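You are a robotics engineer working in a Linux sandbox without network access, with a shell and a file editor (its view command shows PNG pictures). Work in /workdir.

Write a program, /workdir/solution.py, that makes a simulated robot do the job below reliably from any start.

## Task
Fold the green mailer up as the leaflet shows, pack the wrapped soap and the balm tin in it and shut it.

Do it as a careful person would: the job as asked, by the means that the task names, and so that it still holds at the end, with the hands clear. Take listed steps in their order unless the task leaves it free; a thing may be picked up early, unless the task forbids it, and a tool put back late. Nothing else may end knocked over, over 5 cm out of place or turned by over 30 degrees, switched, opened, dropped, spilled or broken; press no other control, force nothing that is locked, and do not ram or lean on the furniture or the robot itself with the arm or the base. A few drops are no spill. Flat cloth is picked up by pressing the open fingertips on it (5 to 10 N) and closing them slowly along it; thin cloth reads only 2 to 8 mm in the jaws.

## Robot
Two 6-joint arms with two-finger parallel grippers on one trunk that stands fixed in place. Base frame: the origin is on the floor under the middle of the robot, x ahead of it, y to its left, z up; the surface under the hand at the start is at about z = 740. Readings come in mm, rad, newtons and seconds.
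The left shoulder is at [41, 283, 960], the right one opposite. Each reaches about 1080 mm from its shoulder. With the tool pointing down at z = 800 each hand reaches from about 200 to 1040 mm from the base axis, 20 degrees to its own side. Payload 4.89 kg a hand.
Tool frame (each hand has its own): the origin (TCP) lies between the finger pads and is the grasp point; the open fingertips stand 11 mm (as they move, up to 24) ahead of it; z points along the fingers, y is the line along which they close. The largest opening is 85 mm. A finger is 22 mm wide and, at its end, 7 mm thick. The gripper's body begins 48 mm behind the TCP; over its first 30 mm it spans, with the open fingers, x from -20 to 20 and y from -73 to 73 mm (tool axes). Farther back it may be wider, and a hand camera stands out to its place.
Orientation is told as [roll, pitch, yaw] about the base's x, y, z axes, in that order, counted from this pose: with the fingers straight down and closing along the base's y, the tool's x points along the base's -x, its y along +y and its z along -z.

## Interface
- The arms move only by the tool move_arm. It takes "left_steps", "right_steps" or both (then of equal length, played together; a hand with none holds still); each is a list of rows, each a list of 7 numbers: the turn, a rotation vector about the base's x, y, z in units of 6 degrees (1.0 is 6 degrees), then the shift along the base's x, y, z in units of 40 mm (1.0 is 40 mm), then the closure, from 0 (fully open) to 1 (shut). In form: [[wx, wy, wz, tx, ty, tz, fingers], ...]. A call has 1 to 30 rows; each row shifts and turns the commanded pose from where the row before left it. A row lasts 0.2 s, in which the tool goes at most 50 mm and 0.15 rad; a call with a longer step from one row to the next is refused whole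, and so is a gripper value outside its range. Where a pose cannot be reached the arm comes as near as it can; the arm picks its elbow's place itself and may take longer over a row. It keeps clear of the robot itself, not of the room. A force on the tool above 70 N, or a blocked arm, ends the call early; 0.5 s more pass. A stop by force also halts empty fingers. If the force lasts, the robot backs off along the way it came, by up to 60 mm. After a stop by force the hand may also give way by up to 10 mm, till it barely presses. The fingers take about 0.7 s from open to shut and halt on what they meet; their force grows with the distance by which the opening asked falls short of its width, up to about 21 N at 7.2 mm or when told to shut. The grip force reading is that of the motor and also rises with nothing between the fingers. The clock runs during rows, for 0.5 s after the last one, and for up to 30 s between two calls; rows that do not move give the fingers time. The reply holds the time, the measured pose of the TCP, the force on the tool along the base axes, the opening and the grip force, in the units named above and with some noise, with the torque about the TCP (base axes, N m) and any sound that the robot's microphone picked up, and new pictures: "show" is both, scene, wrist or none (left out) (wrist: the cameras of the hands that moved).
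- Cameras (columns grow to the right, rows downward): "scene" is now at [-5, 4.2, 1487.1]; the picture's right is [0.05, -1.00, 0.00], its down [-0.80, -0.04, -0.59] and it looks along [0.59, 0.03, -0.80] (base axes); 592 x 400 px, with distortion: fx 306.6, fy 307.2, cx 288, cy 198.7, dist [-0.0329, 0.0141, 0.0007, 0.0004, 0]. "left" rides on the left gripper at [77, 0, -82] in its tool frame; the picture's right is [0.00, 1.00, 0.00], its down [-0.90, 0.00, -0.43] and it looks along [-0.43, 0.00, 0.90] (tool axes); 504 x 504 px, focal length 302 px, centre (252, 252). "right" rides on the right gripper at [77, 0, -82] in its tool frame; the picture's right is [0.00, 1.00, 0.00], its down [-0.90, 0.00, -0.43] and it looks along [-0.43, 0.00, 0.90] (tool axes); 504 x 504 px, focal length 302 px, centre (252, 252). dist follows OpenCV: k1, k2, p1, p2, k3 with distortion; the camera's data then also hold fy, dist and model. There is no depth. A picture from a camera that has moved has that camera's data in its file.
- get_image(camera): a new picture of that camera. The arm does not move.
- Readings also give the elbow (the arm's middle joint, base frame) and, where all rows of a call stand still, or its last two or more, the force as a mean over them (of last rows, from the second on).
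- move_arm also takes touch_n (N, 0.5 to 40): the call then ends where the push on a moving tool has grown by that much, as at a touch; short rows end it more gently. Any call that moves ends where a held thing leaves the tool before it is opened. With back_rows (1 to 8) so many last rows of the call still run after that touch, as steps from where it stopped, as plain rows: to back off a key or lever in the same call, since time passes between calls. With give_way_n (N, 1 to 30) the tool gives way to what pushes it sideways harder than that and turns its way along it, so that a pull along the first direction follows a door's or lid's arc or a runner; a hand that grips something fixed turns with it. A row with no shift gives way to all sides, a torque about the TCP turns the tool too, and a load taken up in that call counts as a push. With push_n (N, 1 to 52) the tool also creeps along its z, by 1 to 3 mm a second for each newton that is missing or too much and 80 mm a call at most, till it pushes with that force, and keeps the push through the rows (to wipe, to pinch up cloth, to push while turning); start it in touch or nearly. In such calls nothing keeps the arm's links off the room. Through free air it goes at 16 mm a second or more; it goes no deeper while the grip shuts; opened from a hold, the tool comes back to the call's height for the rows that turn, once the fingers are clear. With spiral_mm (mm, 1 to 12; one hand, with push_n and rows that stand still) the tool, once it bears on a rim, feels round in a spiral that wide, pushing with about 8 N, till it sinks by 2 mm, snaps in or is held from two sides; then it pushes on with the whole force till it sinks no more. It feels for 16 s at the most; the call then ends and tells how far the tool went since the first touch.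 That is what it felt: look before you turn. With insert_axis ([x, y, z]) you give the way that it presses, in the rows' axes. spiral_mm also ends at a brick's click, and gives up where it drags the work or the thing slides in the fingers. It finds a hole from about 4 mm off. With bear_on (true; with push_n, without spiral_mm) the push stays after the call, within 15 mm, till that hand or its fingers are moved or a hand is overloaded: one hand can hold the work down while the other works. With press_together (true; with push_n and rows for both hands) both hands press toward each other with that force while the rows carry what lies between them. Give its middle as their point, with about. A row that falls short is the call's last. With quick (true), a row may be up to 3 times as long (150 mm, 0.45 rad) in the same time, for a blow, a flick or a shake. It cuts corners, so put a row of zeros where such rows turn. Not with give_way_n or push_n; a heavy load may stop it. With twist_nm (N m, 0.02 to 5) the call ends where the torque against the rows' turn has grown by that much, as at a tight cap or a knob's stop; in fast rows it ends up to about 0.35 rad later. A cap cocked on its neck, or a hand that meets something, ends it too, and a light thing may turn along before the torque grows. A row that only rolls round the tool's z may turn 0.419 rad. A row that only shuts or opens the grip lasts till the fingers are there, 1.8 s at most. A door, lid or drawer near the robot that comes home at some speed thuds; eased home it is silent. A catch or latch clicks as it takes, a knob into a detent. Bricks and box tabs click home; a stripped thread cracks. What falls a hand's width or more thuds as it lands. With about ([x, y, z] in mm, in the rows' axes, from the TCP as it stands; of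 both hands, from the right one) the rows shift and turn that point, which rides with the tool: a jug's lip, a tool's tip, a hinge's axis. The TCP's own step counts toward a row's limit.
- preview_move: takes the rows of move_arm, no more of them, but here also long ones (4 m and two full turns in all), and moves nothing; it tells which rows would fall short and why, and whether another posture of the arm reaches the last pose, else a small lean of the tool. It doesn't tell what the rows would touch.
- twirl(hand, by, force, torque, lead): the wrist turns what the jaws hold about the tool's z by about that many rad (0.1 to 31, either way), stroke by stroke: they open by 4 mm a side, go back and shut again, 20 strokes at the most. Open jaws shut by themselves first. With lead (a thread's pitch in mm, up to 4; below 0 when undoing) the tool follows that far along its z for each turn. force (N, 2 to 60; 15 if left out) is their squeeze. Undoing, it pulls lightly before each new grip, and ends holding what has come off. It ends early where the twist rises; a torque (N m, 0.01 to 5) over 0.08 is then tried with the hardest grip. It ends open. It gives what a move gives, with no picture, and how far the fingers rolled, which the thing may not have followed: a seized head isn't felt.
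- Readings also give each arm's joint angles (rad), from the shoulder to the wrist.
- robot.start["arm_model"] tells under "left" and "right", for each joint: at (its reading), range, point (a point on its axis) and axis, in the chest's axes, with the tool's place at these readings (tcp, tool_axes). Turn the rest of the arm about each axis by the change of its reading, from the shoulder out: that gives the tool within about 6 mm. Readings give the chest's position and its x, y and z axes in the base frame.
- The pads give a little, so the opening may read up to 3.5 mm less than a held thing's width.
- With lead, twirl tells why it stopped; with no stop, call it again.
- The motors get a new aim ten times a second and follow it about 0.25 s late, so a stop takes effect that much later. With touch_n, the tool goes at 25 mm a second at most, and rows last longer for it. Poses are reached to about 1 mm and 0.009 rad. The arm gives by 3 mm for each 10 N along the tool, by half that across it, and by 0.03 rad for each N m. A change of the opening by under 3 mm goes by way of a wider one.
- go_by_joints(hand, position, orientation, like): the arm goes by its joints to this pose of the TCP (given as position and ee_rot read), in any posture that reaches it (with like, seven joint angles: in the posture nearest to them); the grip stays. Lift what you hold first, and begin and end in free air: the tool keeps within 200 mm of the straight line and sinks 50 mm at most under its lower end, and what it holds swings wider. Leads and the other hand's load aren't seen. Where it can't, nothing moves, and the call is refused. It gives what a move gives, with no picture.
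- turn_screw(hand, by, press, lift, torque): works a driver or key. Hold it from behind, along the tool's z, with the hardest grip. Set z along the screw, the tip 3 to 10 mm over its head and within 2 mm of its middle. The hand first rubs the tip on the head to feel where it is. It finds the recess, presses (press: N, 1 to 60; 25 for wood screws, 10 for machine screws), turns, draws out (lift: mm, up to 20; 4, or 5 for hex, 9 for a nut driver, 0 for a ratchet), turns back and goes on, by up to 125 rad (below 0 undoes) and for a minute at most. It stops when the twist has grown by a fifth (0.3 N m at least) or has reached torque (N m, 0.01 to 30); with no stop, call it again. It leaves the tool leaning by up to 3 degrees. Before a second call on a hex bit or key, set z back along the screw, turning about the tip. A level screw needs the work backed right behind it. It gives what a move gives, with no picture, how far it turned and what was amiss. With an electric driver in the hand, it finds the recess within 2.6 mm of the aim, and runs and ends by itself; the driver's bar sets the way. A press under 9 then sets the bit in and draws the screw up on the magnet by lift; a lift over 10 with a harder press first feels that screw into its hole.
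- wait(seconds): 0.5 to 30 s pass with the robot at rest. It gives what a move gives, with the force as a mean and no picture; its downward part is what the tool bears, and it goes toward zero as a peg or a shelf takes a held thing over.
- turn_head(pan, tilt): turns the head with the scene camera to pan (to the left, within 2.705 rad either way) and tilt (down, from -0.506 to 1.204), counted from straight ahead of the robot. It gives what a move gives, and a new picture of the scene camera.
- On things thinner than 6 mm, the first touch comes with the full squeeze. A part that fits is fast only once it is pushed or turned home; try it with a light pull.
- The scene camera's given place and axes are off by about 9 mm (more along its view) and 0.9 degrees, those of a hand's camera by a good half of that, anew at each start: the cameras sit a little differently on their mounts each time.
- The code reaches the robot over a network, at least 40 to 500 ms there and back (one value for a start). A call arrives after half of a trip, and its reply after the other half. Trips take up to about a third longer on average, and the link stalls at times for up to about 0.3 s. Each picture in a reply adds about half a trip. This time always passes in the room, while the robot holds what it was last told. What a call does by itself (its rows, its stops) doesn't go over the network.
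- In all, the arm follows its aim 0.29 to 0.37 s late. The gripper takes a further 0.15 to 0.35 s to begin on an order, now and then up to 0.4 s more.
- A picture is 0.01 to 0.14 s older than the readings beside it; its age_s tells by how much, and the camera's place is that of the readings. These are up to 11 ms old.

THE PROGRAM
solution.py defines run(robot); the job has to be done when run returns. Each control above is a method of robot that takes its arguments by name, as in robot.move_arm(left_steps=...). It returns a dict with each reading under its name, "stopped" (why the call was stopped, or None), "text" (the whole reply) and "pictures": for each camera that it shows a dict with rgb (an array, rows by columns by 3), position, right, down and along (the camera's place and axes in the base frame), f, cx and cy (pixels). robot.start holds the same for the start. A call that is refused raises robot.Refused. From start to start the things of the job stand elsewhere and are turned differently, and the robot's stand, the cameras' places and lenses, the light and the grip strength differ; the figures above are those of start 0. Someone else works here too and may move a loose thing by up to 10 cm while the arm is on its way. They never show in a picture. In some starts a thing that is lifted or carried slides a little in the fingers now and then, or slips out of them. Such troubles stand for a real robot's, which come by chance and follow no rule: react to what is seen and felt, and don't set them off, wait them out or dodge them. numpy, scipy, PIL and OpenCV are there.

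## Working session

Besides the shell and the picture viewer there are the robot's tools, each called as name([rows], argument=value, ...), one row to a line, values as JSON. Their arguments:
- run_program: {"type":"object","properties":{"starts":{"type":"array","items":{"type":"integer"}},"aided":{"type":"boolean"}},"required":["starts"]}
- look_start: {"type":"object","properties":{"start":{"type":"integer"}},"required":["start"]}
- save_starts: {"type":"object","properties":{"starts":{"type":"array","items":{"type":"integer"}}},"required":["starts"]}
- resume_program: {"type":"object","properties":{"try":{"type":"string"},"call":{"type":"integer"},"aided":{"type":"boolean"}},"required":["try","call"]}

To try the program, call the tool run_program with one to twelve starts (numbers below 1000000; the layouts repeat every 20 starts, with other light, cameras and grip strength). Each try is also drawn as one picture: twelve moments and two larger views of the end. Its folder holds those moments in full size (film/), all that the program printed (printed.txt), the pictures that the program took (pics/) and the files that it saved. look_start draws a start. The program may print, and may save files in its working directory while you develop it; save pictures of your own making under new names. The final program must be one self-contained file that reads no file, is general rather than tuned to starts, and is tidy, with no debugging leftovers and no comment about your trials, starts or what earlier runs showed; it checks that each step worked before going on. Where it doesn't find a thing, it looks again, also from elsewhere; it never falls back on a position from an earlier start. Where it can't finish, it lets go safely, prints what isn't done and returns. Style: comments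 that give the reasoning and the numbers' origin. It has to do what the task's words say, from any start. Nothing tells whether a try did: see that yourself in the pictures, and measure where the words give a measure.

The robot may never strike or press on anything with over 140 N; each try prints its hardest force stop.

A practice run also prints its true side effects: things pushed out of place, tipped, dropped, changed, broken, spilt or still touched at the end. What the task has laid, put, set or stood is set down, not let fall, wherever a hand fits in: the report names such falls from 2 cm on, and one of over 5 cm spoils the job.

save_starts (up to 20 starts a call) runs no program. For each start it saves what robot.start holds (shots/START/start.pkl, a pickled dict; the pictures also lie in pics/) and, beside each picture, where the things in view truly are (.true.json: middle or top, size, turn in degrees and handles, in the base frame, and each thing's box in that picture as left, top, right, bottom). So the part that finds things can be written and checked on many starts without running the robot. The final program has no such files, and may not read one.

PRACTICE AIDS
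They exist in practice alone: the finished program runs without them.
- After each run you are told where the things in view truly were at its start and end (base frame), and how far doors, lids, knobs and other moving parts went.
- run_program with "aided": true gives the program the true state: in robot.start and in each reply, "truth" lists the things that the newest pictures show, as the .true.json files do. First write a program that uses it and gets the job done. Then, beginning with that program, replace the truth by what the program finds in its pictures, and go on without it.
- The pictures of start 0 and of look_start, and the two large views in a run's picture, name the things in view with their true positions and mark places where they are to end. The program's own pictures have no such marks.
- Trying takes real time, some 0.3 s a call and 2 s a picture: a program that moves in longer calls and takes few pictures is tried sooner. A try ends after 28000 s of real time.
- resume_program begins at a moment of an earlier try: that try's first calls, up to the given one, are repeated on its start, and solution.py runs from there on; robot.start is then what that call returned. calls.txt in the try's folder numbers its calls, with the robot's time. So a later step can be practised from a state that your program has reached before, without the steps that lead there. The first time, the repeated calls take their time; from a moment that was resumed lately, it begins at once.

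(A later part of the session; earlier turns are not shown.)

```bash
cd /workdir; ls dev dev/src; wc -l dev/src/*
```

```text
dev:
base.py
brief.sh
build.sh
clear.py
dbg.py
dry.py
items.py
last.sh
local.py
logs.sh
mock.py
mont.py
p1_core.py
p1_core_022.py
rect.py
src
src_026
src_028
src_029
src_030
src_038
state.py
steps.py
steps_022.py
sub.py
tints.py
vcheck.py
vt.py

dev/src:
a_geometry.py
b_vision.py
c_arms.py
d_job.py
  218 dev/src/a_geometry.py
  271 dev/src/b_vision.py
   89 dev/src/c_arms.py
  693 dev/src/d_job.py
 1271 total
```

```bash
cd /workdir; cat dev/src/a_*.py
```

```text
"""Fold the green mailer, pack the soap and the balm tin in it and shut it.

One hand holds the card while the other folds.  The blank is first turned so that its lid points
away from the robot; all later moves are written in the mailer's own frame: origin under the middle
of its floor, x toward its right side wall, y toward its lid, z up.  Lengths are in mm, angles in
degrees and forces in N.

A crease keeps only about 0.6 of what it is bent beyond its first 9 degrees, so a panel that is to
stand at 90 degrees is bent to 160 or 170 and held there for a moment.
"""
import re
from contextlib import suppress

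import cv2
import numpy as np
from scipy.ndimage import map_coordinates
from scipy.optimize import least_squares
from scipy.spatial.transform import Rotation

LEFT, RIGHT = -1, 1                       # also the sign of x on that side of the mailer
HANDS = {LEFT: 'left', RIGHT: 'right'}
DOWN = np.diag([-1.0, 1.0, -1.0])         # the tool's axes with the fingers straight down
TABLE = 740.0                             # nominal height; a touch gives the true one
CARD = 1.5                                # thickness


class Failed(Exception):
    """A step that could not be done."""


class Stopped(Failed):
    """A move that the robot broke off."""


# ---------------------------------------------------------------- poses of a hand

def sin(degrees):
    return np.sin(np.radians(degrees))


def cos(degrees):
    return np.cos(np.radians(degrees))


def ray(length, degrees):
    return length * np.array([cos(degrees), sin(degrees)])


def wrapped(degrees, period=360.0):
    return (degrees + period / 2) % period - period / 2


def rotation(vector):
    """The matrix of a rotation vector in degrees."""
    return cv2.Rodrigues(np.radians(np.asarray(vector, float)))[0]


def pose(x, y, z, turn=0.0, lean=(0.0, 0.0), gap=0.0):
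    """A hand's pose, as numbers that can be added and interpolated.

    x, y, z is the point midway between the ends of the fingertips.  At turn 0 the hand's camera is
    on the near side (the robot's, the mailer's front) and the jaws close sideways; at 90 the camera
    is on the right.  lean tips the wrist toward +x and +y, and gap is the opening of the jaws.
    """
    return np.array([x, y, z, turn, lean[0], lean[1], gap], float)


def raised(p, by):
    return p + pose(0, 0, by)


def with_gap(p, gap):
    return np.r_[p[:6], gap]


def mirrored(p, side):
    """A pose written for the mailer's right side, on the given side."""
    return p * [side, 1, 1, side, side, 1, 1]


def easy_turn(side, heading):
    """Of a hand's two turns along a heading, the one with its camera toward the robot or away from the other hand."""
    return wrapped(heading - 30 * side, 180.0) + 30 * side


def tool_axes(p):
    return rotation((-p[5], p[4], 0)) @ rotation((0, 0, p[3])) @ DOWN


def finger_reach(gap):
    """How far the fingertips stand ahead of the TCP: they swing on 57 mm links, from 24 mm to 11."""
    swing = np.arcsin(gap / 114.3 - 0.1028)
    return 24.0 + 57.15 * (np.cos(swing) - 0.9947)


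def tcp(p):
    return p[:3] - tool_axes(p)[:, 2] * finger_reach(p[6])


# Corners of the shut fingers in tool axes: the 22 x 14 mm end, and the links that widen 7 mm above it.
FINGERTIP = np.array([[x, y, 0] for x in (-11, 11) for y in (-7, 7)]
                     + [[x, y, -7] for x in (-8, 8) for y in (-13.5, 13.5)], float)


def touching(point, normal, turn=0.0, lean=(0.0, 0.0)):
    """The pose in which the shut fingers touch a panel, given a point of its mid-plane."""
    normal = np.asarray(normal, float)
    axes = tool_axes(pose(0, 0, 0, turn + 90.0, lean))
    standoff = CARD / 2 - np.min(FINGERTIP @ axes.T @ normal)
    return pose(*(point + normal * standoff), turn, lean)


class Frame:
    """Where the mailer lies.  With yaw -90 its lid points straight away from the robot."""

    def __init__(self, x, y, z, yaw):
        self.origin = np.array([x, y, z], float)
        self.yaw = wrapped(yaw + 90.0) - 90.0
        self.axes = rotation((0, 0, yaw))

    def to_base(self, points):
        return np.asarray(points, float) @ self.axes.T + self.origin

    def from_base(self, points):
        return (np.asarray(points, float) - self.origin) @ self.axes

    def pose_to_base(self, p):
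        return np.r_[self.to_base(p[:3]), p[3] + self.yaw + 90.0, self.axes[:2, :2] @ p[4:6], p[6]]

    def pose_from_base(self, p):
        return np.r_[self.from_base(p[:3]), p[3] - self.yaw - 90.0, p[4:6] @ self.axes[:2, :2], p[6]]


# ---------------------------------------------------------------- the mailer's shape

class Panel:
    """One panel of the flat blank.  The outline's first two corners are the ends of its crease."""

    def __init__(self, parent, outline, flip=(1, 1)):
        self.parent = parent
        self.corners = np.c_[np.multiply(outline, flip), np.zeros(len(outline))]
        middle = self.corners.mean(0)
        self.rim, self.along, self.outward = [], [], []      # a point every 7 mm of the outline
        for a, b in zip(self.corners, np.roll(self.corners, -1, 0)):
            length = np.linalg.norm(b - a)
            along = (b - a) / length
            outward = np.cross(along, (0, 0, 1))
            outward *= np.sign(outward @ (a - middle))
            count = max(1, int(length / 7))
            self.rim += [a + (b - a) * (k + 0.5) / count for k in range(count)]
            self.along += [along] * count
            self.outward += [outward] * count
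        self.rim, self.along, self.outward = map(np.array, (self.rim, self.along, self.outward))
        self.axis = np.cross((0, 0, 1), self.outward[0])     # a positive fold lifts the panel


def blank():
    """The panels by name, parents first, as measured in pictures of the flat blank."""
    panels = {
        'floor': Panel(None, [(-90.7, -56), (90.7, -56), (90.7, 56), (-90.7, 56)]),
        'front': Panel('floor', [(-88.4, -56), (88.4, -56), (88.4, -119), (-88.4, -119)]),
        'back': Panel('floor', [(-88.4, 56), (88.4, 56), (88.4, 120.2), (-88.4, 120.2)]),
        'lid': Panel('back', [(-82.5, 120.2), (82.5, 120.2), (82.5, 229.5), (-82.5, 229.5)]),
        'flap': Panel('lid', [(-78, 229.5), (78, 229.5), (78, 270), (72, 283), (59, 288.5),
                              (-59, 288.5), (-72, 283), (-78, 270)])}
    ear = [(88.4, 118.5), (88.4, 58.3), (136, 58.3), (140, 62.3), (140, 104), (115, 117.8)]
    outer = [(90.7, -57), (90.7, 57), (154.7, 57), (154.7, -57)]
    ridge = [(154.7, -54.2), (154.7, 54.2), (159.7, 54.2), (159.7, -54.2)]
    inner = [(159.7, -54.2), (159.7, 54.2), (221.7, 51), (221.7, -51)]
    wing = [(82.5, 225), (82.5, 122), (92, 123), (103, 128), (120, 142), (139, 168), (139, 205)]
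    for side, name in HANDS.items():
        panels[name + ' front ear'] = Panel('front', ear, (side, -1))
        panels[name + ' back ear'] = Panel('back', ear, (side, 1))
        panels[name + ' outer wall'] = Panel('floor', outer, (side, 1))
        panels[name + ' ridge'] = Panel(name + ' outer wall', ridge, (side, 1))
        panels[name + ' inner wall'] = Panel(name + ' ridge', inner, (side, 1))
        panels[name + ' wing'] = Panel('lid', wing, (side, 1))
    return panels


PANELS = blank()
HUB = np.array([0.0, 55.0, 0.0])          # the flat blank fits in a circle round this point
SWEEP = 245.0                             # that circle's radius


def placed(frame, folds):
    """For each panel, the matrix and shift that take its flat outline to the base frame."""
    places = {'floor': (frame.axes, frame.origin + (0, 0, CARD / 2))}
    for name, panel in PANELS.items():
        if panel.parent:
            axes, shift = places[panel.parent]
            bent = axes @ rotation(panel.axis * folds.get(name, 0.0))
            places[name] = bent, shift + (axes - bent) @ panel.corners[0]
    return places


class Thing:
    """A thing to be packed; tone is the colour of its top in the terms of Picture.tone."""

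    def __init__(self, name, length, width, height, tone):
        self.name, self.length, self.width, self.height, self.tone = name, length, width, height, tone
        self.round = length == width

    def rim(self):
        """Points on the outline of its top, and the outward direction at each."""
        if self.round:
            outward = ray(1, np.arange(0, 360, 15)).T
            return outward * self.width / 2, outward
        spots = [(s * 0.5, t, s, 0) for s in (-1, 1) for t in np.linspace(-0.36, 0.36, 5)]
        spots += [(t, s * 0.5, 0, s) for s in (-1, 1) for t in np.linspace(-0.4, 0.4, 7)]
        spots = np.array(spots)
        return spots[:, :2] * (self.length, self.width), spots[:, 2:]


SOAP = Thing('wrapped soap', 75.0, 48.0, 20.0, (0.14, 0.24, 0.72))
TIN = Thing('balm tin', 52.0, 52.0, 18.0, (0.22, -0.17, 0.74))
```

```bash
cd /workdir; cat dev/src/b_*.py dev/src/c_*.py
```

```text
# ---------------------------------------------------------------- seeing

class Picture:
    """A camera's picture, sorted into card and table.

    mount is how the camera sits off its given place: a shift and a rotation vector in its own axes.
    """

    def __init__(self, camera, data, mount):
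        self.camera, self.data, self.mount = camera, data, mount
        self.position = np.asarray(data['position'], float)
        self.axes = np.array([data['right'], data['down'], data['along']], float)
        rgb = cv2.GaussianBlur(np.asarray(data['rgb'], np.float32), (0, 0), 0.7)
        self.greenness = rgb[..., 1] - rgb[..., 0]
        # tone holds log green/red, log green/blue and log green, each less the table's own, which takes
        # out the camera's colour cast and exposure.  The first two are 0.68 and 0 on card, 0.25 and -0.25
        # on grey things, and the second is -0.45 on the arms' blue caps.
        red, green, blue = np.moveaxis(np.log(rgb + 4.0), 2, 0)
        self.tone = np.dstack([green - red, green - blue, green])
        # The table's tone is taken only where the table stands: in warm light, floor and walls look brown too.
        top = self.from_above(self.tone, np.arange(380.0, 900.0, 4.0), np.arange(-550.0, 550.0, 4.0), TABLE)
        over_red, over_blue, green = np.moveaxis(top, 2, 0)
        brown = top[(over_red < -0.1) & (over_blue - over_red > 0.35) & (green > 3.7)]
        self.table_tone = np.median(brown, 0) if len(brown) > 200 else np.float32((-0.28, 0.36, 4.36))
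        self.tone -= self.table_tone
        self.card = (self.tone[..., 0] > 0.44) & (self.tone[..., 1] > -0.22) & (self.tone[..., 2] > -1.3)
        self.table = (self.tone[..., 0] < 0.13) & (np.abs(self.tone[..., 1]) < 0.16) & (self.tone[..., 2] > -0.9)

    def shown(self, tone):
        """The two colour ratios of a tone as this picture shows them, where a bright channel may be cut off."""
        over_red, over_blue, green = tone + self.table_tone
        red, green, blue = np.minimum((green - over_red, green, green - over_blue), np.log(255 + 4.0))
        return (green - red, green - blue) - self.table_tone[:2]

    def project(self, points, mount=None):
        """Column and row of points in the base frame."""
        mount = self.mount if mount is None else mount
        local = ((points - self.position) @ self.axes.T - mount[:3]) @ rotation(mount[3:])
        depth = np.maximum(local[..., 2], 5.0)
        x, y = local[..., 0] / depth, local[..., 1] / depth
        k1, k2, p1, p2, k3 = self.data.get('dist', np.zeros(5))
        r2 = np.minimum(x * x + y * y, 4.0)
        radial = 1 + r2 * (k1 + r2 * (k2 + r2 * k3))
        column = (x * radial + 2 * p1 * x * y + p2 * (r2 + 2 * x * x)) * self.data['f'] + self.data['cx']
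        row = (y * radial + p1 * (r2 + 2 * y * y) + 2 * p2 * x * y) * self.data.get('fy', self.data['f'])
        return np.stack([column, row + self.data['cy']], -1) - 0.5      # cx, cy count from the picture's corner

    def from_above(self, layer, xs, ys, z):
        """A layer of the picture on the level grid xs by ys at height z."""
        grid = np.stack(np.meshgrid(xs, ys, [z], indexing='ij'), -1)[:, :, 0]
        return cv2.remap(np.float32(layer), np.float32(self.project(grid)), None, cv2.INTER_LINEAR)

    def silhouette(self, places):
        mask = np.zeros(self.card.shape, np.uint8)
        for name, (axes, shift) in places.items():
            corners = self.project(PANELS[name].corners @ axes.T + shift)
            cv2.fillPoly(mask, [np.int32(np.round(corners * 8))], 1, shift=3)
        return mask


def sample(layer, pixels, order=0):
    return map_coordinates(np.float32(layer), [pixels[..., 1], pixels[..., 0]], order=order)


def rim_points(places, eye):
    """The outlines' points on the faces toward the eye (cut edges are brown), and their directions."""
    points, along, outward = [], [], []
    for name, (axes, shift) in places.items():
        panel = PANELS[name]
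        face = np.sign((eye - shift) @ axes[:, 2]) * CARD / 2
        points.append(panel.rim @ axes.T + shift + face * axes[:, 2])
        along.append(panel.along @ axes.T)
        outward.append(panel.outward @ axes.T)
    return np.vstack(points), np.vstack(along), np.vstack(outward)


def match_edges(picture, places, reach):
    """Look across the expected silhouette, up to reach pixels, for where card gives way to table.

    Card that ends at anything else is only hidden by it.  Gives which rim points were matched, the
    pixels found and the directions in which they were sought.
    """
    points, along, outward = rim_points(places, picture.position)
    pixels = picture.project(points)
    tangent, spread = picture.project(points + along) - pixels, picture.project(points + outward) - pixels
    normal = tangent[:, ::-1] * (1, -1) / (np.linalg.norm(tangent, axis=1, keepdims=True) + 1e-9)
    normal *= np.sign(np.sum(normal * spread, 1, keepdims=True))
    mask = picture.silhouette(places)
    open_edge = sample(mask, pixels + 3 * normal) + sample(mask, pixels + 7 * normal) == 0
    offsets = np.arange(-reach - 5, reach + 6)
    line = pixels[:, None] + offsets[:, None] * normal[:, None]
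    card, table, green = (np.lib.stride_tricks.sliding_window_view(sample(layer, line, order), 11, 1)
                          for layer, order in ((picture.card, 0), (picture.table, 0), (picture.greenness, 1)))
    inside, outside = green[..., 1:3].mean(2), green[..., 8:10].mean(2)
    share = (green[..., 3:8] - outside[..., None]) / np.maximum(inside - outside, 1.0)[..., None]
    fine = share.sum(2) - 2.5                                # the edge's place within the window
    valid = card[..., :3].all(2) & table[..., 8:].all(2) & (np.abs(fine) < 0.75)
    distance = np.where(valid, offsets[5:-5] + fine, np.inf)
    distance = distance[np.arange(len(pixels)), np.abs(distance).argmin(1)]
    found = np.flatnonzero(open_edge & np.isfinite(distance))
    return found, pixels[found] + distance[found, None] * normal[found], normal[found]


def fit(pictures, frame, folds, calibrate=False):
    """Fit the mailer's place and the angles of its bent creases to its silhouette.

    With calibrate the cameras' mounts are fitted too, in place.  Gives the frame, the folds and how
    many rim points lie within 1.5 pixels of an edge.
    """
    names = list(folds)
    mounts = {p.camera: p.mount for p in pictures} if calibrate else {}
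    guess = np.r_[frame.origin[:2], frame.yaw, [folds[n] for n in names], np.zeros(6 * len(mounts))]
    # How far each is expected to be off; the mounts' 5 mm and 0.5 degrees are the robot's data.
    slack = np.r_[6.0, 6.0, 3.0, [4.0] * len(names), ([5.0] * 3 + [0.5] * 3) * len(mounts)]

    def unpack(values):
        fitted = dict(zip(mounts, values[3 + len(names):].reshape(-1, 6)))
        return Frame(*values[:2], frame.origin[2], values[2]), dict(zip(names, values[3:])), fitted

    def misses(values):
        where, bent, fitted = unpack(values)
        places = placed(where, bent)
        parts = []
        for picture, (found, pixels, normal) in zip(pictures, matches):
            expected = picture.project(rim_points(places, picture.position)[0][found], fitted.get(picture.camera))
            parts.append(np.sum((expected - pixels) * normal, 1))
        return np.concatenate(parts)

    def costs(values):
        miss = misses(values)                                # Cauchy's loss, so that false edges count little
        return np.r_[np.sign(miss) * scale * np.sqrt(np.log1p((miss / scale) ** 2)), (values - guess) / slack]

    values = guess
    for reach, scale in ((45, 20.0), (30, 10.0), (20, 6.0), (12, 3.0), (6, 1.2), (3, 0.7))[0 if calibrate else 2:]:
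        matches = [match_edges(p, placed(*unpack(values)[:2]), reach) for p in pictures]
        values = least_squares(costs, values, x_scale=slack, max_nfev=12, ftol=1e-4).x
        for camera, mount in unpack(values)[2].items():
            mounts[camera][:] = mount
    return *unpack(values)[:2], int(np.sum(np.abs(misses(values)) < 1.5))


def disagreement(pictures, frame, folds):
    """How many pixels show table within the expected silhouette, or card outside it."""
    places = placed(frame, folds)
    return sum(np.count_nonzero(np.where(p.silhouette(places), p.table, p.card)) for p in pictures)


def fit_folds(pictures, frame, folds, doubtful):
    """Like fit, but the doubtful creases are sought over their whole range.

    Each degree off the expected angle costs as much as 3 wrong pixels, which noise does not reach.
    """
    frame, folds, support = fit(pictures, frame, folds)
    for name in doubtful:
        angle = min([folds[name], *np.arange(0.0, 121.0, 6.0)],
                    key=lambda a: disagreement(pictures, frame, {**folds, name: a}) + 3.0 * abs(a - folds[name]))
        if angle != folds[name]:
            frame, folds, support = fit(pictures, frame, {**folds, name: angle})
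    return frame, folds, support


def find_mailer(pictures, frame, folds, doubtful):
    """Like fit_folds; but if table shows in over 3 % of the silhouette, the mailer is sought up to 180 mm away."""
    near = fit_folds(pictures, frame, folds, doubtful)
    bare = np.concatenate([p.table[p.silhouette(placed(*near[:2])) > 0] for p in pictures])
    if bare.sum() < 0.03 * len(bare):
        return near
    for step in (40.0, 15.0, 6.0):
        frames = [Frame(*frame.origin + (step * i, step * j, 0), frame.yaw + step / 2 * k)
                  for i in range(-3, 4) for j in range(-3, 4) for k in range(-2, 3)]
        frame = min(frames, key=lambda other: disagreement(pictures[-2:], other, folds))
    return max(near, fit_folds(pictures, frame, folds, doubtful), key=lambda found: found[2])


# The part of the room in which things are sought, on a 4 mm grid: all that the hands can reach.
XS, YS = np.arange(160.0, 1100.0, 4.0), np.arange(-800.0, 800.0, 4.0)


def cell(point):
    return np.abs(XS - point[0]).argmin(), np.abs(YS - point[1]).argmin()


def drawn(frame, outlines=None):
    """The cells that the flat blank covers, or that other outlines in its frame do."""
    mask = np.zeros((len(XS), len(YS)), np.uint8)
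    for corners in outlines or [panel.corners for panel in PANELS.values()]:
        cv2.fillPoly(mask, [np.int32(np.round((frame.to_base(corners)[:, 1::-1] - (YS[0], XS[0])) / 4.0))], 1)
    return mask > 0


def blank_patch(picture, z):
    """The cells of the largest green patch; the leaflet's drawings are much smaller."""
    green = np.uint8(picture.from_above(picture.card, XS, YS, z) > 0.5)
    labels = cv2.connectedComponents(cv2.morphologyEx(green, cv2.MORPH_CLOSE, np.ones((3, 3), np.uint8)))[1]
    return labels == 1 + np.bincount(labels.ravel(), minlength=2)[1:].argmax()


def find_blank(picture, z):
    """The flat blank's frame, or None: its outline is laid on the green patch's middle and turned to fit."""
    def middle(mask):
        return np.array([XS[rows].mean(), YS[columns].mean(), 0.0])

    patch = blank_patch(picture, z)
    if not patch.any():
        return None
    offset, seen = middle(drawn(Frame(600, 0, 0, 0))) - (600, 0, 0), middle(patch)
    frames = [Frame(*(seen - rotation((0, 0, yaw)) @ offset)[:2], z, yaw) for yaw in range(0, 360, 3)]
    overlap = [np.sum(mask & patch) / np.sum(mask | patch) for mask in map(drawn, frames)]
    return fit([picture], frames[np.argmax(overlap)], {})[0] if max(overlap) > 0.78 else None


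def find_table(picture, z):
    """The free table top as a mask on the grid, and the x of its front edge, which runs square to the robot.

    Gaps under 100 mm (the things, glare) are filled in; the leaflet is wider and stays out.
    """
    bare = picture.from_above(picture.table & (picture.tone[..., 0] < 0.1), XS, YS, z) > 0.5
    bare = cv2.morphologyEx(np.uint8(bare), cv2.MORPH_OPEN, np.ones((5, 15), np.uint8))
    rows = np.flatnonzero(bare[:, np.abs(YS) < 450].mean(1) > 0.2)
    if not len(rows):
        raise Failed('the table was not seen')
    top = bare | blank_patch(picture, z)
    top[:rows[0]] = 0
    top = cv2.morphologyEx(np.pad(top, 25), cv2.MORPH_CLOSE, np.ones((25, 25), np.uint8))[25:-25, 25:-25]
    return top > 0, XS[rows[0]]


def clearance(blocked):
    """For each cell of the grid, the distance to the nearest blocked one."""
    return 4.0 * cv2.distanceTransform(np.uint8(~blocked), cv2.DIST_L2, 5)


def find_thing(picture, thing, z, near=None, within=140.0):
    """The x, y and turn of a thing that lies on a surface at height z, or None.

    Its top is twice as bright as table or card, so it lies where its colour is and where the
    brightness falls off all round its outline.
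    """
    low, high = ((XS[0], YS[0]), (XS[-1], YS[-1])) if near is None else (near[:2] - within - 50, near[:2] + within + 50)
    grain = 2.0 if near is None else 1.0
    xs, ys = np.arange(low[0], high[0], grain), np.arange(low[1], high[1], grain)
    tone = picture.from_above(picture.tone, xs, ys, z + thing.height)
    tints = [picture.shown(np.add(thing.tone, (0, 0, brighter))) for brighter in (0.0, 0.2)]     # the light is uneven
    tinted = np.any([np.linalg.norm(tone[..., :2] - tint, axis=2) < 0.17 for tint in tints], 0)
    stride = round(4 / grain)
    solid = cv2.blur(np.float32(tinted), (8 * stride + 1,) * 2)[::stride, ::stride] > 0.7
    centres = np.argwhere(solid) * 4.0 + low
    if near is not None:
        centres = centres[np.linalg.norm(centres - near[:2], axis=1) < within]
    if not len(centres):
        return None
    rim, outward = thing.rim()

    def best(centres, turns, band, enough):
        found = []
        for turn in [0.0] if thing.round else turns:
            axes = rotation((0, 0, turn))[:2, :2]
            rings = (centres[:, None] + (rim + s * outward) @ axes.T for s in (-band, band))
            inside, outside = (sample(tone[..., 2].T, (ring - low) / grain, 1) for ring in rings)
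            score = np.clip((inside - outside) / enough, -0.5, 1.0).mean(1)
            found.append((score.max(), *centres[score.argmax()], turn))
        return max(found)

    score, x, y, turn = best(centres, np.arange(0.0, 180.0, 6.0), 5.0, 0.35)
    if score < 0.72:
        return None
    around = np.mgrid[-5:5.1:0.5, -5:5.1:0.5].reshape(2, -1).T
    return np.array(best(around + (x, y), turn + np.arange(-9.0, 9.5), 2.0, 2.0)[1:])


# ---------------------------------------------------------------- moving

class Arms:
    """Moves the hands through poses in the base frame and keeps the robot's latest reply."""

    def __init__(self, robot):
        self.robot = robot
        self.reply = robot.start
        self.clicks = 0
        self.aim = {side: self.measured(side, float(np.clip(self.opening(side), 0, 85))) for side in HANDS}

    def opening(self, side):
        return self.reply[HANDS[side] + '_opening']

    def force(self, side):
        return np.array(self.reply.get(HANDS[side] + '_mean force', self.reply[HANDS[side] + '_ft_force']))

    def measured(self, side, gap):
        axes = Rotation.from_euler('xyz', self.reply[HANDS[side] + '_ee_rot']).as_matrix() @ DOWN
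        back = -axes[:, 2]
        lean = back[:2] / max(np.hypot(*back[:2]), 1e-9) * np.degrees(np.arccos(np.clip(back[2], -1, 1)))
        spin = tool_axes(pose(0, 0, 0, 0, lean)).T @ axes
        tip = self.reply[HANDS[side] + '_position'] - back * finger_reach(gap)
        return pose(*tip, -np.degrees(np.arctan2(spin[1, 0], spin[0, 0])), lean, gap)

    def take(self, reply):
        self.reply = reply
        self.clicks += str(reply.get('heard')).count('click')

    @staticmethod
    def track(start, poses, step):
        """One pose a row, the fingertips step apart, and within a row's limits of 50 mm and 8.6 degrees."""
        track = []
        for goal in poses:
            angle = abs(goal[3] - start[3]) + np.linalg.norm(goal[4:6] - start[4:6])
            way = max(np.linalg.norm(goal[:3] - start[:3]) / step, np.linalg.norm(tcp(goal) - tcp(start)) / 44.0)
            count = int(np.ceil(max(way, angle / 8.2, 1.0)))
            track += [start + (goal - start) * k / count for k in range(1, count + 1)]
            start = goal
        return track

    def row(self, side, goal):
        last, self.aim[side] = self.aim[side], goal
        turn = Rotation.from_matrix(tool_axes(goal) @ tool_axes(last).T).as_rotvec(degrees=True)
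        return [float(v) for v in (*turn / 6.0, *(tcp(goal) - tcp(last)) / 40.0, np.clip(1 - goal[6] / 85.0, 0, 1))]

    def play(self, paths, step, rest, **options):
        """Play the paths together.  Gives why that ended early, if it did, and the poses still to go."""
        tracks = {side: self.track(self.aim[side], poses, step) for side, poses in paths.items()}
        count = max(map(len, tracks.values())) + rest
        tracks = {side: tracks.get(side, [self.aim[side]]) for side in HANDS}
        tracks = {side: track + [track[-1]] * (count - len(track)) for side, track in tracks.items()}
        for first in range(0, count, 30):
            rows = {HANDS[side] + '_steps': [self.row(side, p) for p in tracks[side][first:first + 30]]
                    for side in paths}
            self.take(self.robot.move_arm(**rows, **options))
            why = self.reply['stopped']
            # After a stop, both hands count on from where they are; so does a hand that fell short.
            halted = [side for side, hand in HANDS.items() if why or hand + ' hand out of reach' in self.reply['text']]
            if halted:
                row = re.search(r'row (\d+)', why or '')
                last = min(first + (int(row.group(1)) if row else 30), count) - 1
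                for side in halted:
                    self.aim[side] = self.measured(side, tracks[side][last][6])
                return why or 'a pose was out of reach', {side: track[last:] for side, track in tracks.items()}
        return None, None

    def move(self, paths, step=40.0, rest=0):
        """Move along the paths at step mm a row (0.2 s), then stand still for rest rows.

        Card that slides between open jaws counts as a lost load and stops the call; the move goes on.
        """
        still = {side: [self.aim[side]] for side in HANDS if side not in paths}
        for _ in range(5):
            why, paths = self.play(paths, step, rest)
            if not why:
                return
            if 'left the tool' not in why and 'out of reach' not in why:
                break
            rest = 0
        if still:
            self.play(still, 6.0, 0)                         # a stop has made the holding hand let up too
        raise Stopped('a move was cut short: ' + why)

    def touch(self, side, poses, newtons):
        """Go slowly through the poses; tells whether something stopped the hand on the way."""
        return bool(self.play({side: poses}, 4.0, 0, touch_n=newtons)[0])
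```

```bash
cd /workdir; sed -n 1,380p dev/src/d_*.py
```

```text
# ---------------------------------------------------------------- the job

# Poses from which the right hand's camera looks at the mailer between its open fingers.
FRONT_VIEW = pose(60, -100, 115, 0, (10, -5), 85)
FLAP_VIEW = pose(130, 245, 110, 90, (0, 0), 85)
SIDE_VIEW = pose(185, 0, 110, 90, (10, 0), 85)
BOX_VIEW = pose(85, -60, 140, 0, (0, -33), 85)
INSIDE_VIEW = pose(10, -62, 120, 90, (0, -15), 85)
BESIDE_BOX = pose(250, -20, 130, 90, (15, 0), 85)

# Where the hands come low over the table while they fold: beside the side walls and behind the flap.
ELBOW_ROOM = [[(-320, -160, 0), (320, -160, 0), (320, 120, 0), (-320, 120, 0)],
              [(-180, 0, 0), (180, 0, 0), (180, 345, 0), (-180, 345, 0)]]
SHOULDERS = {LEFT: np.array([60.0, 420.0]), RIGHT: np.array([60.0, -420.0])}     # the arms' first axes
EASY_REACH = 660.0       # from there, midway between an arm folded tightly and one stretched out
SQUEEZE = 9.0            # the jaws give their full force when asked for 7.2 mm less than a thing's width


def on_back(x, wall, along):
    """Shut fingers behind the back wall or the lid that is in line with it, so far along from the floor."""
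    return touching((x, *((56, 0.75) + ray(along, wall))), (0, *ray(1, wall - 90)), 90, (0, 10))


class Job:
    def __init__(self, robot):
        self.robot = robot
        self.arms = Arms(robot)
        self.mounts = {camera: np.zeros(6) for camera in ('scene', *HANDS.values())}
        self.table = TABLE
        self.box = None                   # the mailer's Frame
        self.folds = {}                   # the angle of each crease that has been bent
        self.places = {}                  # where each thing was last seen
        self.carried = {}                 # the thing that each hand has taken last

    # ------------------------------------------------------------ moving and looking

    def in_base(self, side, poses):
        """Poses in the mailer's frame are written for the right hand and mirrored for the left."""
        return [self.box.pose_to_base(mirrored(p, side)) for p in poses]

    def go(self, side, poses, step=40.0, rest=0):
        self.arms.move({side: self.in_base(side, poses)}, step, rest)

    def at(self, side):
        """Where a hand is, in the terms of go."""
        return mirrored(self.box.pose_from_base(self.arms.measured(side, self.arms.aim[side][6])), side)

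    def withdraw(self, *sides):
        """Take hands up over the leaflet's height of 265 mm and aside, out of the head camera's view of the work."""
        paths = {}
        for side in sides:
            up = self.arms.aim[side].copy()
            up[2] = max(up[2], self.table + 200)
            paths[side] = [up, pose(560, -50 - 370 * side, self.table + 300, gap=85)]
        self.arms.move(paths, rest=1)

    def back_out(self, side):
        """Free whatever is between the jaws, and draw the hand back along its fingers."""
        here = self.arms.measured(side, min(self.arms.opening(side) + 12.0, 85.0))
        self.arms.move({side: [raised(here, 1)]}, 6, rest=2)
        self.arms.move({side: [here - pose(*80 * tool_axes(here)[:, 2])]}, 15)

    def picture(self, camera):
        return Picture(camera, self.robot.get_image(camera=camera)['pictures'][camera], self.mounts[camera])

    def look(self, side, view, expected=None):
        """Find the mailer anew from a view, and with it the creases that are expected at new angles."""
        expected = expected or {}
        pictures = []
        for shift in (pose(0, 0, 0), pose(30, -15, 70)):
            self.go(side, [view + shift], rest=2)
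            pictures += [self.picture(HANDS[side]), self.picture('scene')]
            box, folds, support = find_mailer(pictures, self.box, {**self.folds, **expected}, expected)
            if support >= 80:
                self.box = box
                # The other creases hardly show in the silhouette; their fitted angles would only wander.
                self.folds.update({name: folds[name] for name in folds if name in (*expected, 'front', 'back', 'flap')})
                return
        raise Failed('the mailer was not seen where it should be')

    def attempt(self, step, side, view, expected, least):
        """Do a folding step, up to three times, till its creases are seen to stand at least so far."""
        for _ in range(3):
            try:
                step()
            except Stopped:
                self.back_out(side)
            self.look(side, view, expected)
            if all(self.folds[name] >= least for name in expected):
                return
        raise Failed('would not fold: ' + ', '.join(expected))

    # ------------------------------------------------------------ getting ready

    def survey(self):
        """Find the flat blank with the head camera, the hands out of the way; gives the picture."""
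        self.withdraw(LEFT, RIGHT)
        for pan, tilt in ((-0.08, 0.95), (0.3, 0.85), (-0.4, 0.85)):
            self.robot.turn_head(pan=pan, tilt=tilt)
            picture = self.picture('scene')
            self.box = find_blank(picture, self.table)
            if self.box:
                return picture
        raise Failed('the flat mailer was not found')

    def calibrate(self):
        """Measure the table's height and how the cameras sit, with the blank as the target.

        A mount's error turns with the hand and the blank does not, so views at opposite turns tell
        the two apart; a low view tells a camera's tilt from its shift.
        """
        for _ in range(3):
            pictures = [self.survey()]
            for side in (LEFT, RIGHT):
                away = self.box.to_base(HUB)[:2] - SHOULDERS[side]
                x, y = SHOULDERS[side] + away * min(1.0, 790.0 / np.linalg.norm(away))
                for height, turn in ((255, 85), (255, -85), (130, 0)):
                    self.arms.move({side: [pose(x, y, self.table + height, turn * side, gap=85)]}, rest=3)
                    pictures.append(self.picture(HANDS[side]))
                if side == LEFT:
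                    self.withdraw(LEFT)
            self.feel_table()
            box = Frame(*self.box.origin[:2], self.table, self.box.yaw)
            box = fit(pictures, box, {}, calibrate=True)[0]
            if all(len(match_edges(picture, placed(box, {}), 1)[0]) >= 20 for picture in pictures):
                return
            for mount in self.mounts.values():               # the blank was moved between the pictures
                mount[:] = 0.0
        raise Failed('the cameras do not agree on where the mailer lies')

    def feel_table(self):
        above = pose(*self.box.origin[:2], TABLE + 14)
        self.arms.move({RIGHT: [raised(above, 40), above]}, 20, rest=2)
        if not self.arms.touch(RIGHT, [raised(above, -26)], 4.0):
            raise Failed('the table was not felt')
        self.table = self.arms.aim[RIGHT][2] - CARD
        self.arms.move({RIGHT: [raised(above, 40)]})

    def arrange(self):
        """Lay the blank where both hands can work on it, its lid away, with the things clear of it."""
        goal = None
        for _ in range(20):
            picture = self.survey()
            top, edge = find_table(picture, self.table)
            goal = goal or self.work_place(top, edge)
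            hub = self.box.to_base(HUB)[:2]
            shift, turn = goal.to_base(HUB)[:2] - hub, wrapped(goal.yaw - self.box.yaw)
            room = clearance(self.swept(goal, shift, turn))
            self.places = {thing: self.search(thing, picture) for thing in (TIN, SOAP)}
            in_the_way = [thing for thing, place in self.places.items() if room[cell(place)] < 45]
            if in_the_way:
                for thing in in_the_way:
                    self.set_aside(thing, (room > 75) & (clearance(~top) > 85))
            elif np.linalg.norm(shift) > (25 if abs(turn) > 20 else 12):
                if abs(shift[1]) > 60:                       # first aside, off the leaflet, and only then back
                    shift[0] = min(shift[0], 0.0)
                side = min(HANDS, key=lambda s: abs(np.linalg.norm(hub + shift / 2 - SHOULDERS[s]) - EASY_REACH))
                self.rub({side: [hub, hub + shift]})
            elif abs(turn) > 4:
                half = np.clip(0.65 * turn, -48, 48)         # in a turn the fingertips slip by about a quarter
                self.rub({side: [hub + ray(112, a - 90 * side) for a in np.linspace(-half, half, 9)] for side in HANDS})
            else:
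                return
        raise Failed('the blank could not be laid ready')

    def work_place(self, top, edge):
        """The frame to fold in.

        The finger that lifts the front wall needs 145 mm of table before the floor's middle, and the
        wrists need x over 500 to clear the trunk.  To the right of the middle, the right hand reaches
        behind the flap, and the blank can turn clear of the leaflet.
        """
        x = max(edge + 157.0, 520.0)
        room = clearance(~top & (XS[:, None] > x))
        y = max(np.arange(-130.0, -250.0, -10.0), key=lambda y: min(room[cell((x + HUB[1], y))], SWEEP + 30))
        return Frame(x, y, self.table, -90.0)

    def swept(self, goal, shift, turn):
        """The cells that the blank passes over as it is shifted and then turned, and those that the hands need."""
        frames = [Frame(*self.box.origin[:2] + shift * part, 0, self.box.yaw) for part in np.linspace(0, 1, 8)]
        frames += [Frame(*goal.to_base(HUB) - rotation((0, 0, yaw)) @ HUB, yaw)
                   for yaw in self.box.yaw + np.linspace(0, turn, 13)]
        return drawn(goal, ELBOW_ROOM) | np.any([drawn(frame) for frame in frames], 0)

    def rub(self, strokes, height=CARD):
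        """Draw something flat over the table under shut fingertips, along lists of x, y at 60 mm/s.

        The wrist leans ahead: upright fingers would judder over the card, like chalk that is pushed over
        a board.  Near its shoulder an arm is stiffer, so it leans more and needs less depth for 13 N.
        """
        paths = {}
        for side, points in strokes.items():
            away = np.linalg.norm(points[0] - SHOULDERS[side])
            lean, depth = np.interp(away, (480, 650), (28, 15)), np.interp(away, (450, 750), (4.0, 6.5))
            headings = np.degrees(np.arctan2(*np.gradient(points, axis=0).T[::-1]))
            z = self.table + height + 11 * sin(lean) - depth
            paths[side] = [pose(*point, z, easy_turn(side, heading), ray(lean, heading))
                           for point, heading in zip(points, headings)]
        self.arms.move({side: [raised(path[0], 180), raised(path[0], 18)] for side, path in paths.items()})
        self.arms.move({side: path[:1] for side, path in paths.items()}, 5)
        self.arms.play(paths, 12.5, 0)
        self.arms.move({side: [raised(self.arms.aim[side], 20)] for side in paths}, 10)

    # ------------------------------------------------------------ the soap and the tin

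    def search(self, thing, picture=None):
        """Find a thing anywhere on the table with the head camera, looking round if need be."""
        place = find_thing(picture, thing, self.table) if picture else None
        for pan in (0.45, -0.55, -0.08):
            if place is not None:
                return place
            self.withdraw(LEFT, RIGHT)
            self.robot.turn_head(pan=pan, tilt=0.95)
            place = find_thing(self.picture('scene'), thing, self.table)
            self.robot.turn_head(pan=-0.08, tilt=0.95)
        if place is None:
            raise Failed(f'the {thing.name} was not found')
        return place

    def hand_for(self, thing):
        return LEFT if self.places[thing][1] > self.box.origin[1] else RIGHT

    def grip_pose(self, side, place, lean):
        """The open jaws across a thing's width; camera and leaning wrist are toward the robot or away from the box."""
        turn = easy_turn(side, place[2])
        return pose(*place[:2] + ray(lean / 10, turn), self.table + 3 + 11 * sin(lean), turn, ray(-lean, turn), 85)

    def holds(self, side, thing):
        return thing.width - 6 < self.arms.opening(side) < thing.width + 4

    def pick(self, thing, lean):
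        """Grip a thing on the table, by a last look from close by; gives the hand that has it."""
        for _ in range(7):
            place, side = self.places[thing], self.hand_for(thing)
            if lean and abs(place[1] - self.box.origin[1]) < 215:    # so near the box, the open hand has no room
                self.rub({side: [place[:2], (place[0], self.box.origin[1] - 270 * side)]}, thing.height)
                self.places[thing] = self.search(thing)
                continue
            if lean and place[0] < 440:                              # so near the trunk, a leaning wrist has none
                self.put(thing, (490, place[1]))
                continue
            above = raised(self.grip_pose(side, place, lean), 90)
            self.arms.move({side: [raised(above, 60), above]}, rest=2)
            seen = find_thing(self.picture(HANDS[side]), thing, self.table, place)
            self.places[thing] = self.search(thing) if seen is None else seen
            if seen is None or np.linalg.norm(seen[:2] - place[:2]) > 30:
                continue
            grip = self.grip_pose(side, seen, lean)
            self.arms.move({side: [raised(grip, 60), raised(grip, 26)]}, 25)
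            if not self.arms.touch(side, [grip], 8.0):
                self.arms.move({side: [with_gap(grip, thing.width - SQUEEZE)]}, rest=3)
                if self.holds(side, thing):
                    self.carried[side] = thing
                    return side
            self.arms.move({side: [with_gap(raised(self.arms.aim[side], 3), 85)]}, rest=2)
            self.arms.move({side: [raised(grip, 90)]})
        raise Failed(f'the {thing.name} could not be gripped')

    def carry(self, side, thing, poses):
        """Carry a thing through the poses; tells whether it is still between the jaws."""
        self.arms.move({side: [with_gap(p, thing.width - SQUEEZE) for p in poses]}, 25)
        return self.holds(side, thing)

    def set_down(self, side, thing, poses):
        """Feel the way down through the poses and let go, unless the thing is stopped over 15 mm too high."""
        poses = [with_gap(p, thing.width - SQUEEZE) for p in (*poses[:-1], raised(poses[-1], -2.5))]
        self.arms.touch(side, poses, 4.0)
        if self.holds(side, thing) and self.arms.aim[side][2] > poses[-1][2] + 17.5:
            return False
        self.arms.move({side: [with_gap(raised(self.arms.aim[side], 1), thing.width + 8)]}, rest=2)
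        return True

    def put(self, thing, spot):
        """Move a thing to another spot of the table."""
        side = self.pick(thing, 0)
        self.places[thing] = np.r_[spot, 0.0]
        down = self.grip_pose(side, self.places[thing], 0)
        if self.carry(side, thing, [raised(self.arms.aim[side], 14), raised(down, 14)]):
            if not self.set_down(side, thing, [down]):
                raise Failed(f'the {thing.name} could not be set down')
        self.withdraw(side)

    def set_aside(self, thing, free):
        """Put a thing on the nearest free spot that its hand reaches, with room for the jaws beside the other."""
        other = self.places[TIN if thing is SOAP else SOAP]
        rows, columns = np.nonzero(free)
        spots = np.c_[XS[rows], YS[columns]]
        spots = spots[(np.linalg.norm(spots - other[:2], axis=1) > 130) & (spots[:, 0] > 450)
                      & (np.linalg.norm(spots - SHOULDERS[self.hand_for(thing)], axis=1) < 800)]
        if not len(spots):
            raise Failed(f'there is no room to set the {thing.name} aside')
        self.put(thing, spots[np.linalg.norm(spots - self.places[thing][:2], axis=1).argmin()])

    def lay_in(self, side, thing, spot):
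        """Carry the gripped thing low round the wing to the box's side, and after a last look from there into it.

        The open hand fits between the side walls only within 20 mm of the middle.
        """
        def way(*points):
            return self.in_base(side, [pose(*point, 0, (0, -20)) for point in points])
        x, y, z = self.at(side)[:3] + (0, 0, 28)
        self.carry(side, thing, [raised(self.arms.aim[side], 28), *way((max(x, 250), y, z), (250, -12, z))])
        x = np.clip(spot[0] * side, -20, 20)
        for _ in range(3):
            self.look(-side, BESIDE_BOX)
            if not self.holds(side, thing):
                return self.go(side, [raised(self.at(side), 100)])
            kept = self.carry(side, thing, way((195, -12, 84), (x, -12, 84)))
            if not kept or self.set_down(side, thing, way((x, -8, 60), (x, spot[1] + 2, CARD + 6.8))):
                return self.out_of_box(side)
            self.carry(side, thing, way((x, -12, 84), (250, -12, 84)))
        raise Failed(f'the {thing.name} does not go into the box')

    def out_of_box(self, side):
        """Up and toward the robot, from under the flap."""
        here = self.at(side)
        up = here + pose(0, -0.36, 1) * max(72 - here[2], 0)
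        self.go(side, [up, up + pose(0, -30, 35)], 20)

    def seen_inside(self, side, thing):
        """A thing's x, y and turn in the mailer's frame, or None if it is not in the box."""
        for shift in (pose(0, 0, 0), pose(-25, -10, 25)):
            self.look(side, INSIDE_VIEW + shift)
            place = find_thing(self.picture(HANDS[side]), thing, self.table + CARD, self.box.origin, 75.0)
            if place is not None:
                return np.r_[self.box.from_base((*place[:2], 0))[:2], place[2] - self.box.yaw]
        return None

    def shove(self, side, thing, place, spot):
        """Push a thing over the box's floor with the shut fingers, the hand leaning clear of walls and lid."""
        def finger(point, z):
            x, y = np.clip(point, (-72, -42), (72, 42))
            lean = -np.degrees(np.arctan([(x - np.clip(x, -30, 30)) / 60, (y + 38) / 160]))
            return mirrored(pose(x, y, z, 0, lean), side)
        heading = np.degrees(np.arctan2(*(spot - place[:2])[::-1]))
        half = np.abs(ray(0.5, heading - place[2])) @ (thing.length, thing.width)
        behind = ray((thing.width / 2 if thing.round else half) + 11, heading)
        start = place[:2] - behind - ray(8, heading)
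        self.go(side, [finger(start, z) + pose(0, y, 0) for y, z in ((-55, 110), (-22, 70), (0, 28))], 25)
        if not self.arms.touch(side, self.in_base(side, [finger(start, 8)]), 5.0):
            self.go(side, [finger(spot - behind, 8)], 5, rest=1)
            self.go(side, [finger(spot - behind - ray(5, heading), 10)], 5)
        self.out_of_box(side)

    def pack(self, thing, spot, within):
        """Lay a thing in the box, within so many mm of a spot of its floor."""
        place = None
        for _ in range(7):
            if place is None:
                side = self.pick(thing, 20)                  # leaning, the hand passes under the lid's flap
                self.lay_in(side, thing, spot)
            else:
                self.shove(side, thing, place, spot)
            place = self.seen_inside(side, thing)
            if place is None:
                self.go(side, [BESIDE_BOX])
                self.places[thing] = self.search(thing)
            elif np.linalg.norm(place[:2] - spot) < within:
                self.go(side, [BESIDE_BOX])
                return
        raise Failed(f'the {thing.name} could not be laid in its place in the box')

    def fill(self):
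        """Side by side, clear of where wings and flap come down, with room for a finger between them."""
        self.pack(TIN, (44, 22), 6)
        self.pack(SOAP, (-20, 1), 15)

    # ------------------------------------------------------------ holding the mailer

    def press(self, side, touch):
        """Hold the mailer down: the arm gives, so aiming 11 mm too deep presses with 15 to 25 N.

        A hand that feels too little tries again, deeper and nearer the mailer's middle.
        """
        for inward, depth in ((0, 11), (2, 14), (5, 16)):
            self.go(side, [touch + pose(-inward, 0, 12)])
            self.go(side, [touch + pose(-inward, 0, -depth)], 8)
            if self.arms.force(side)[2] > 9:
                return
        raise Failed('the holding hand does not bear on the mailer')
```

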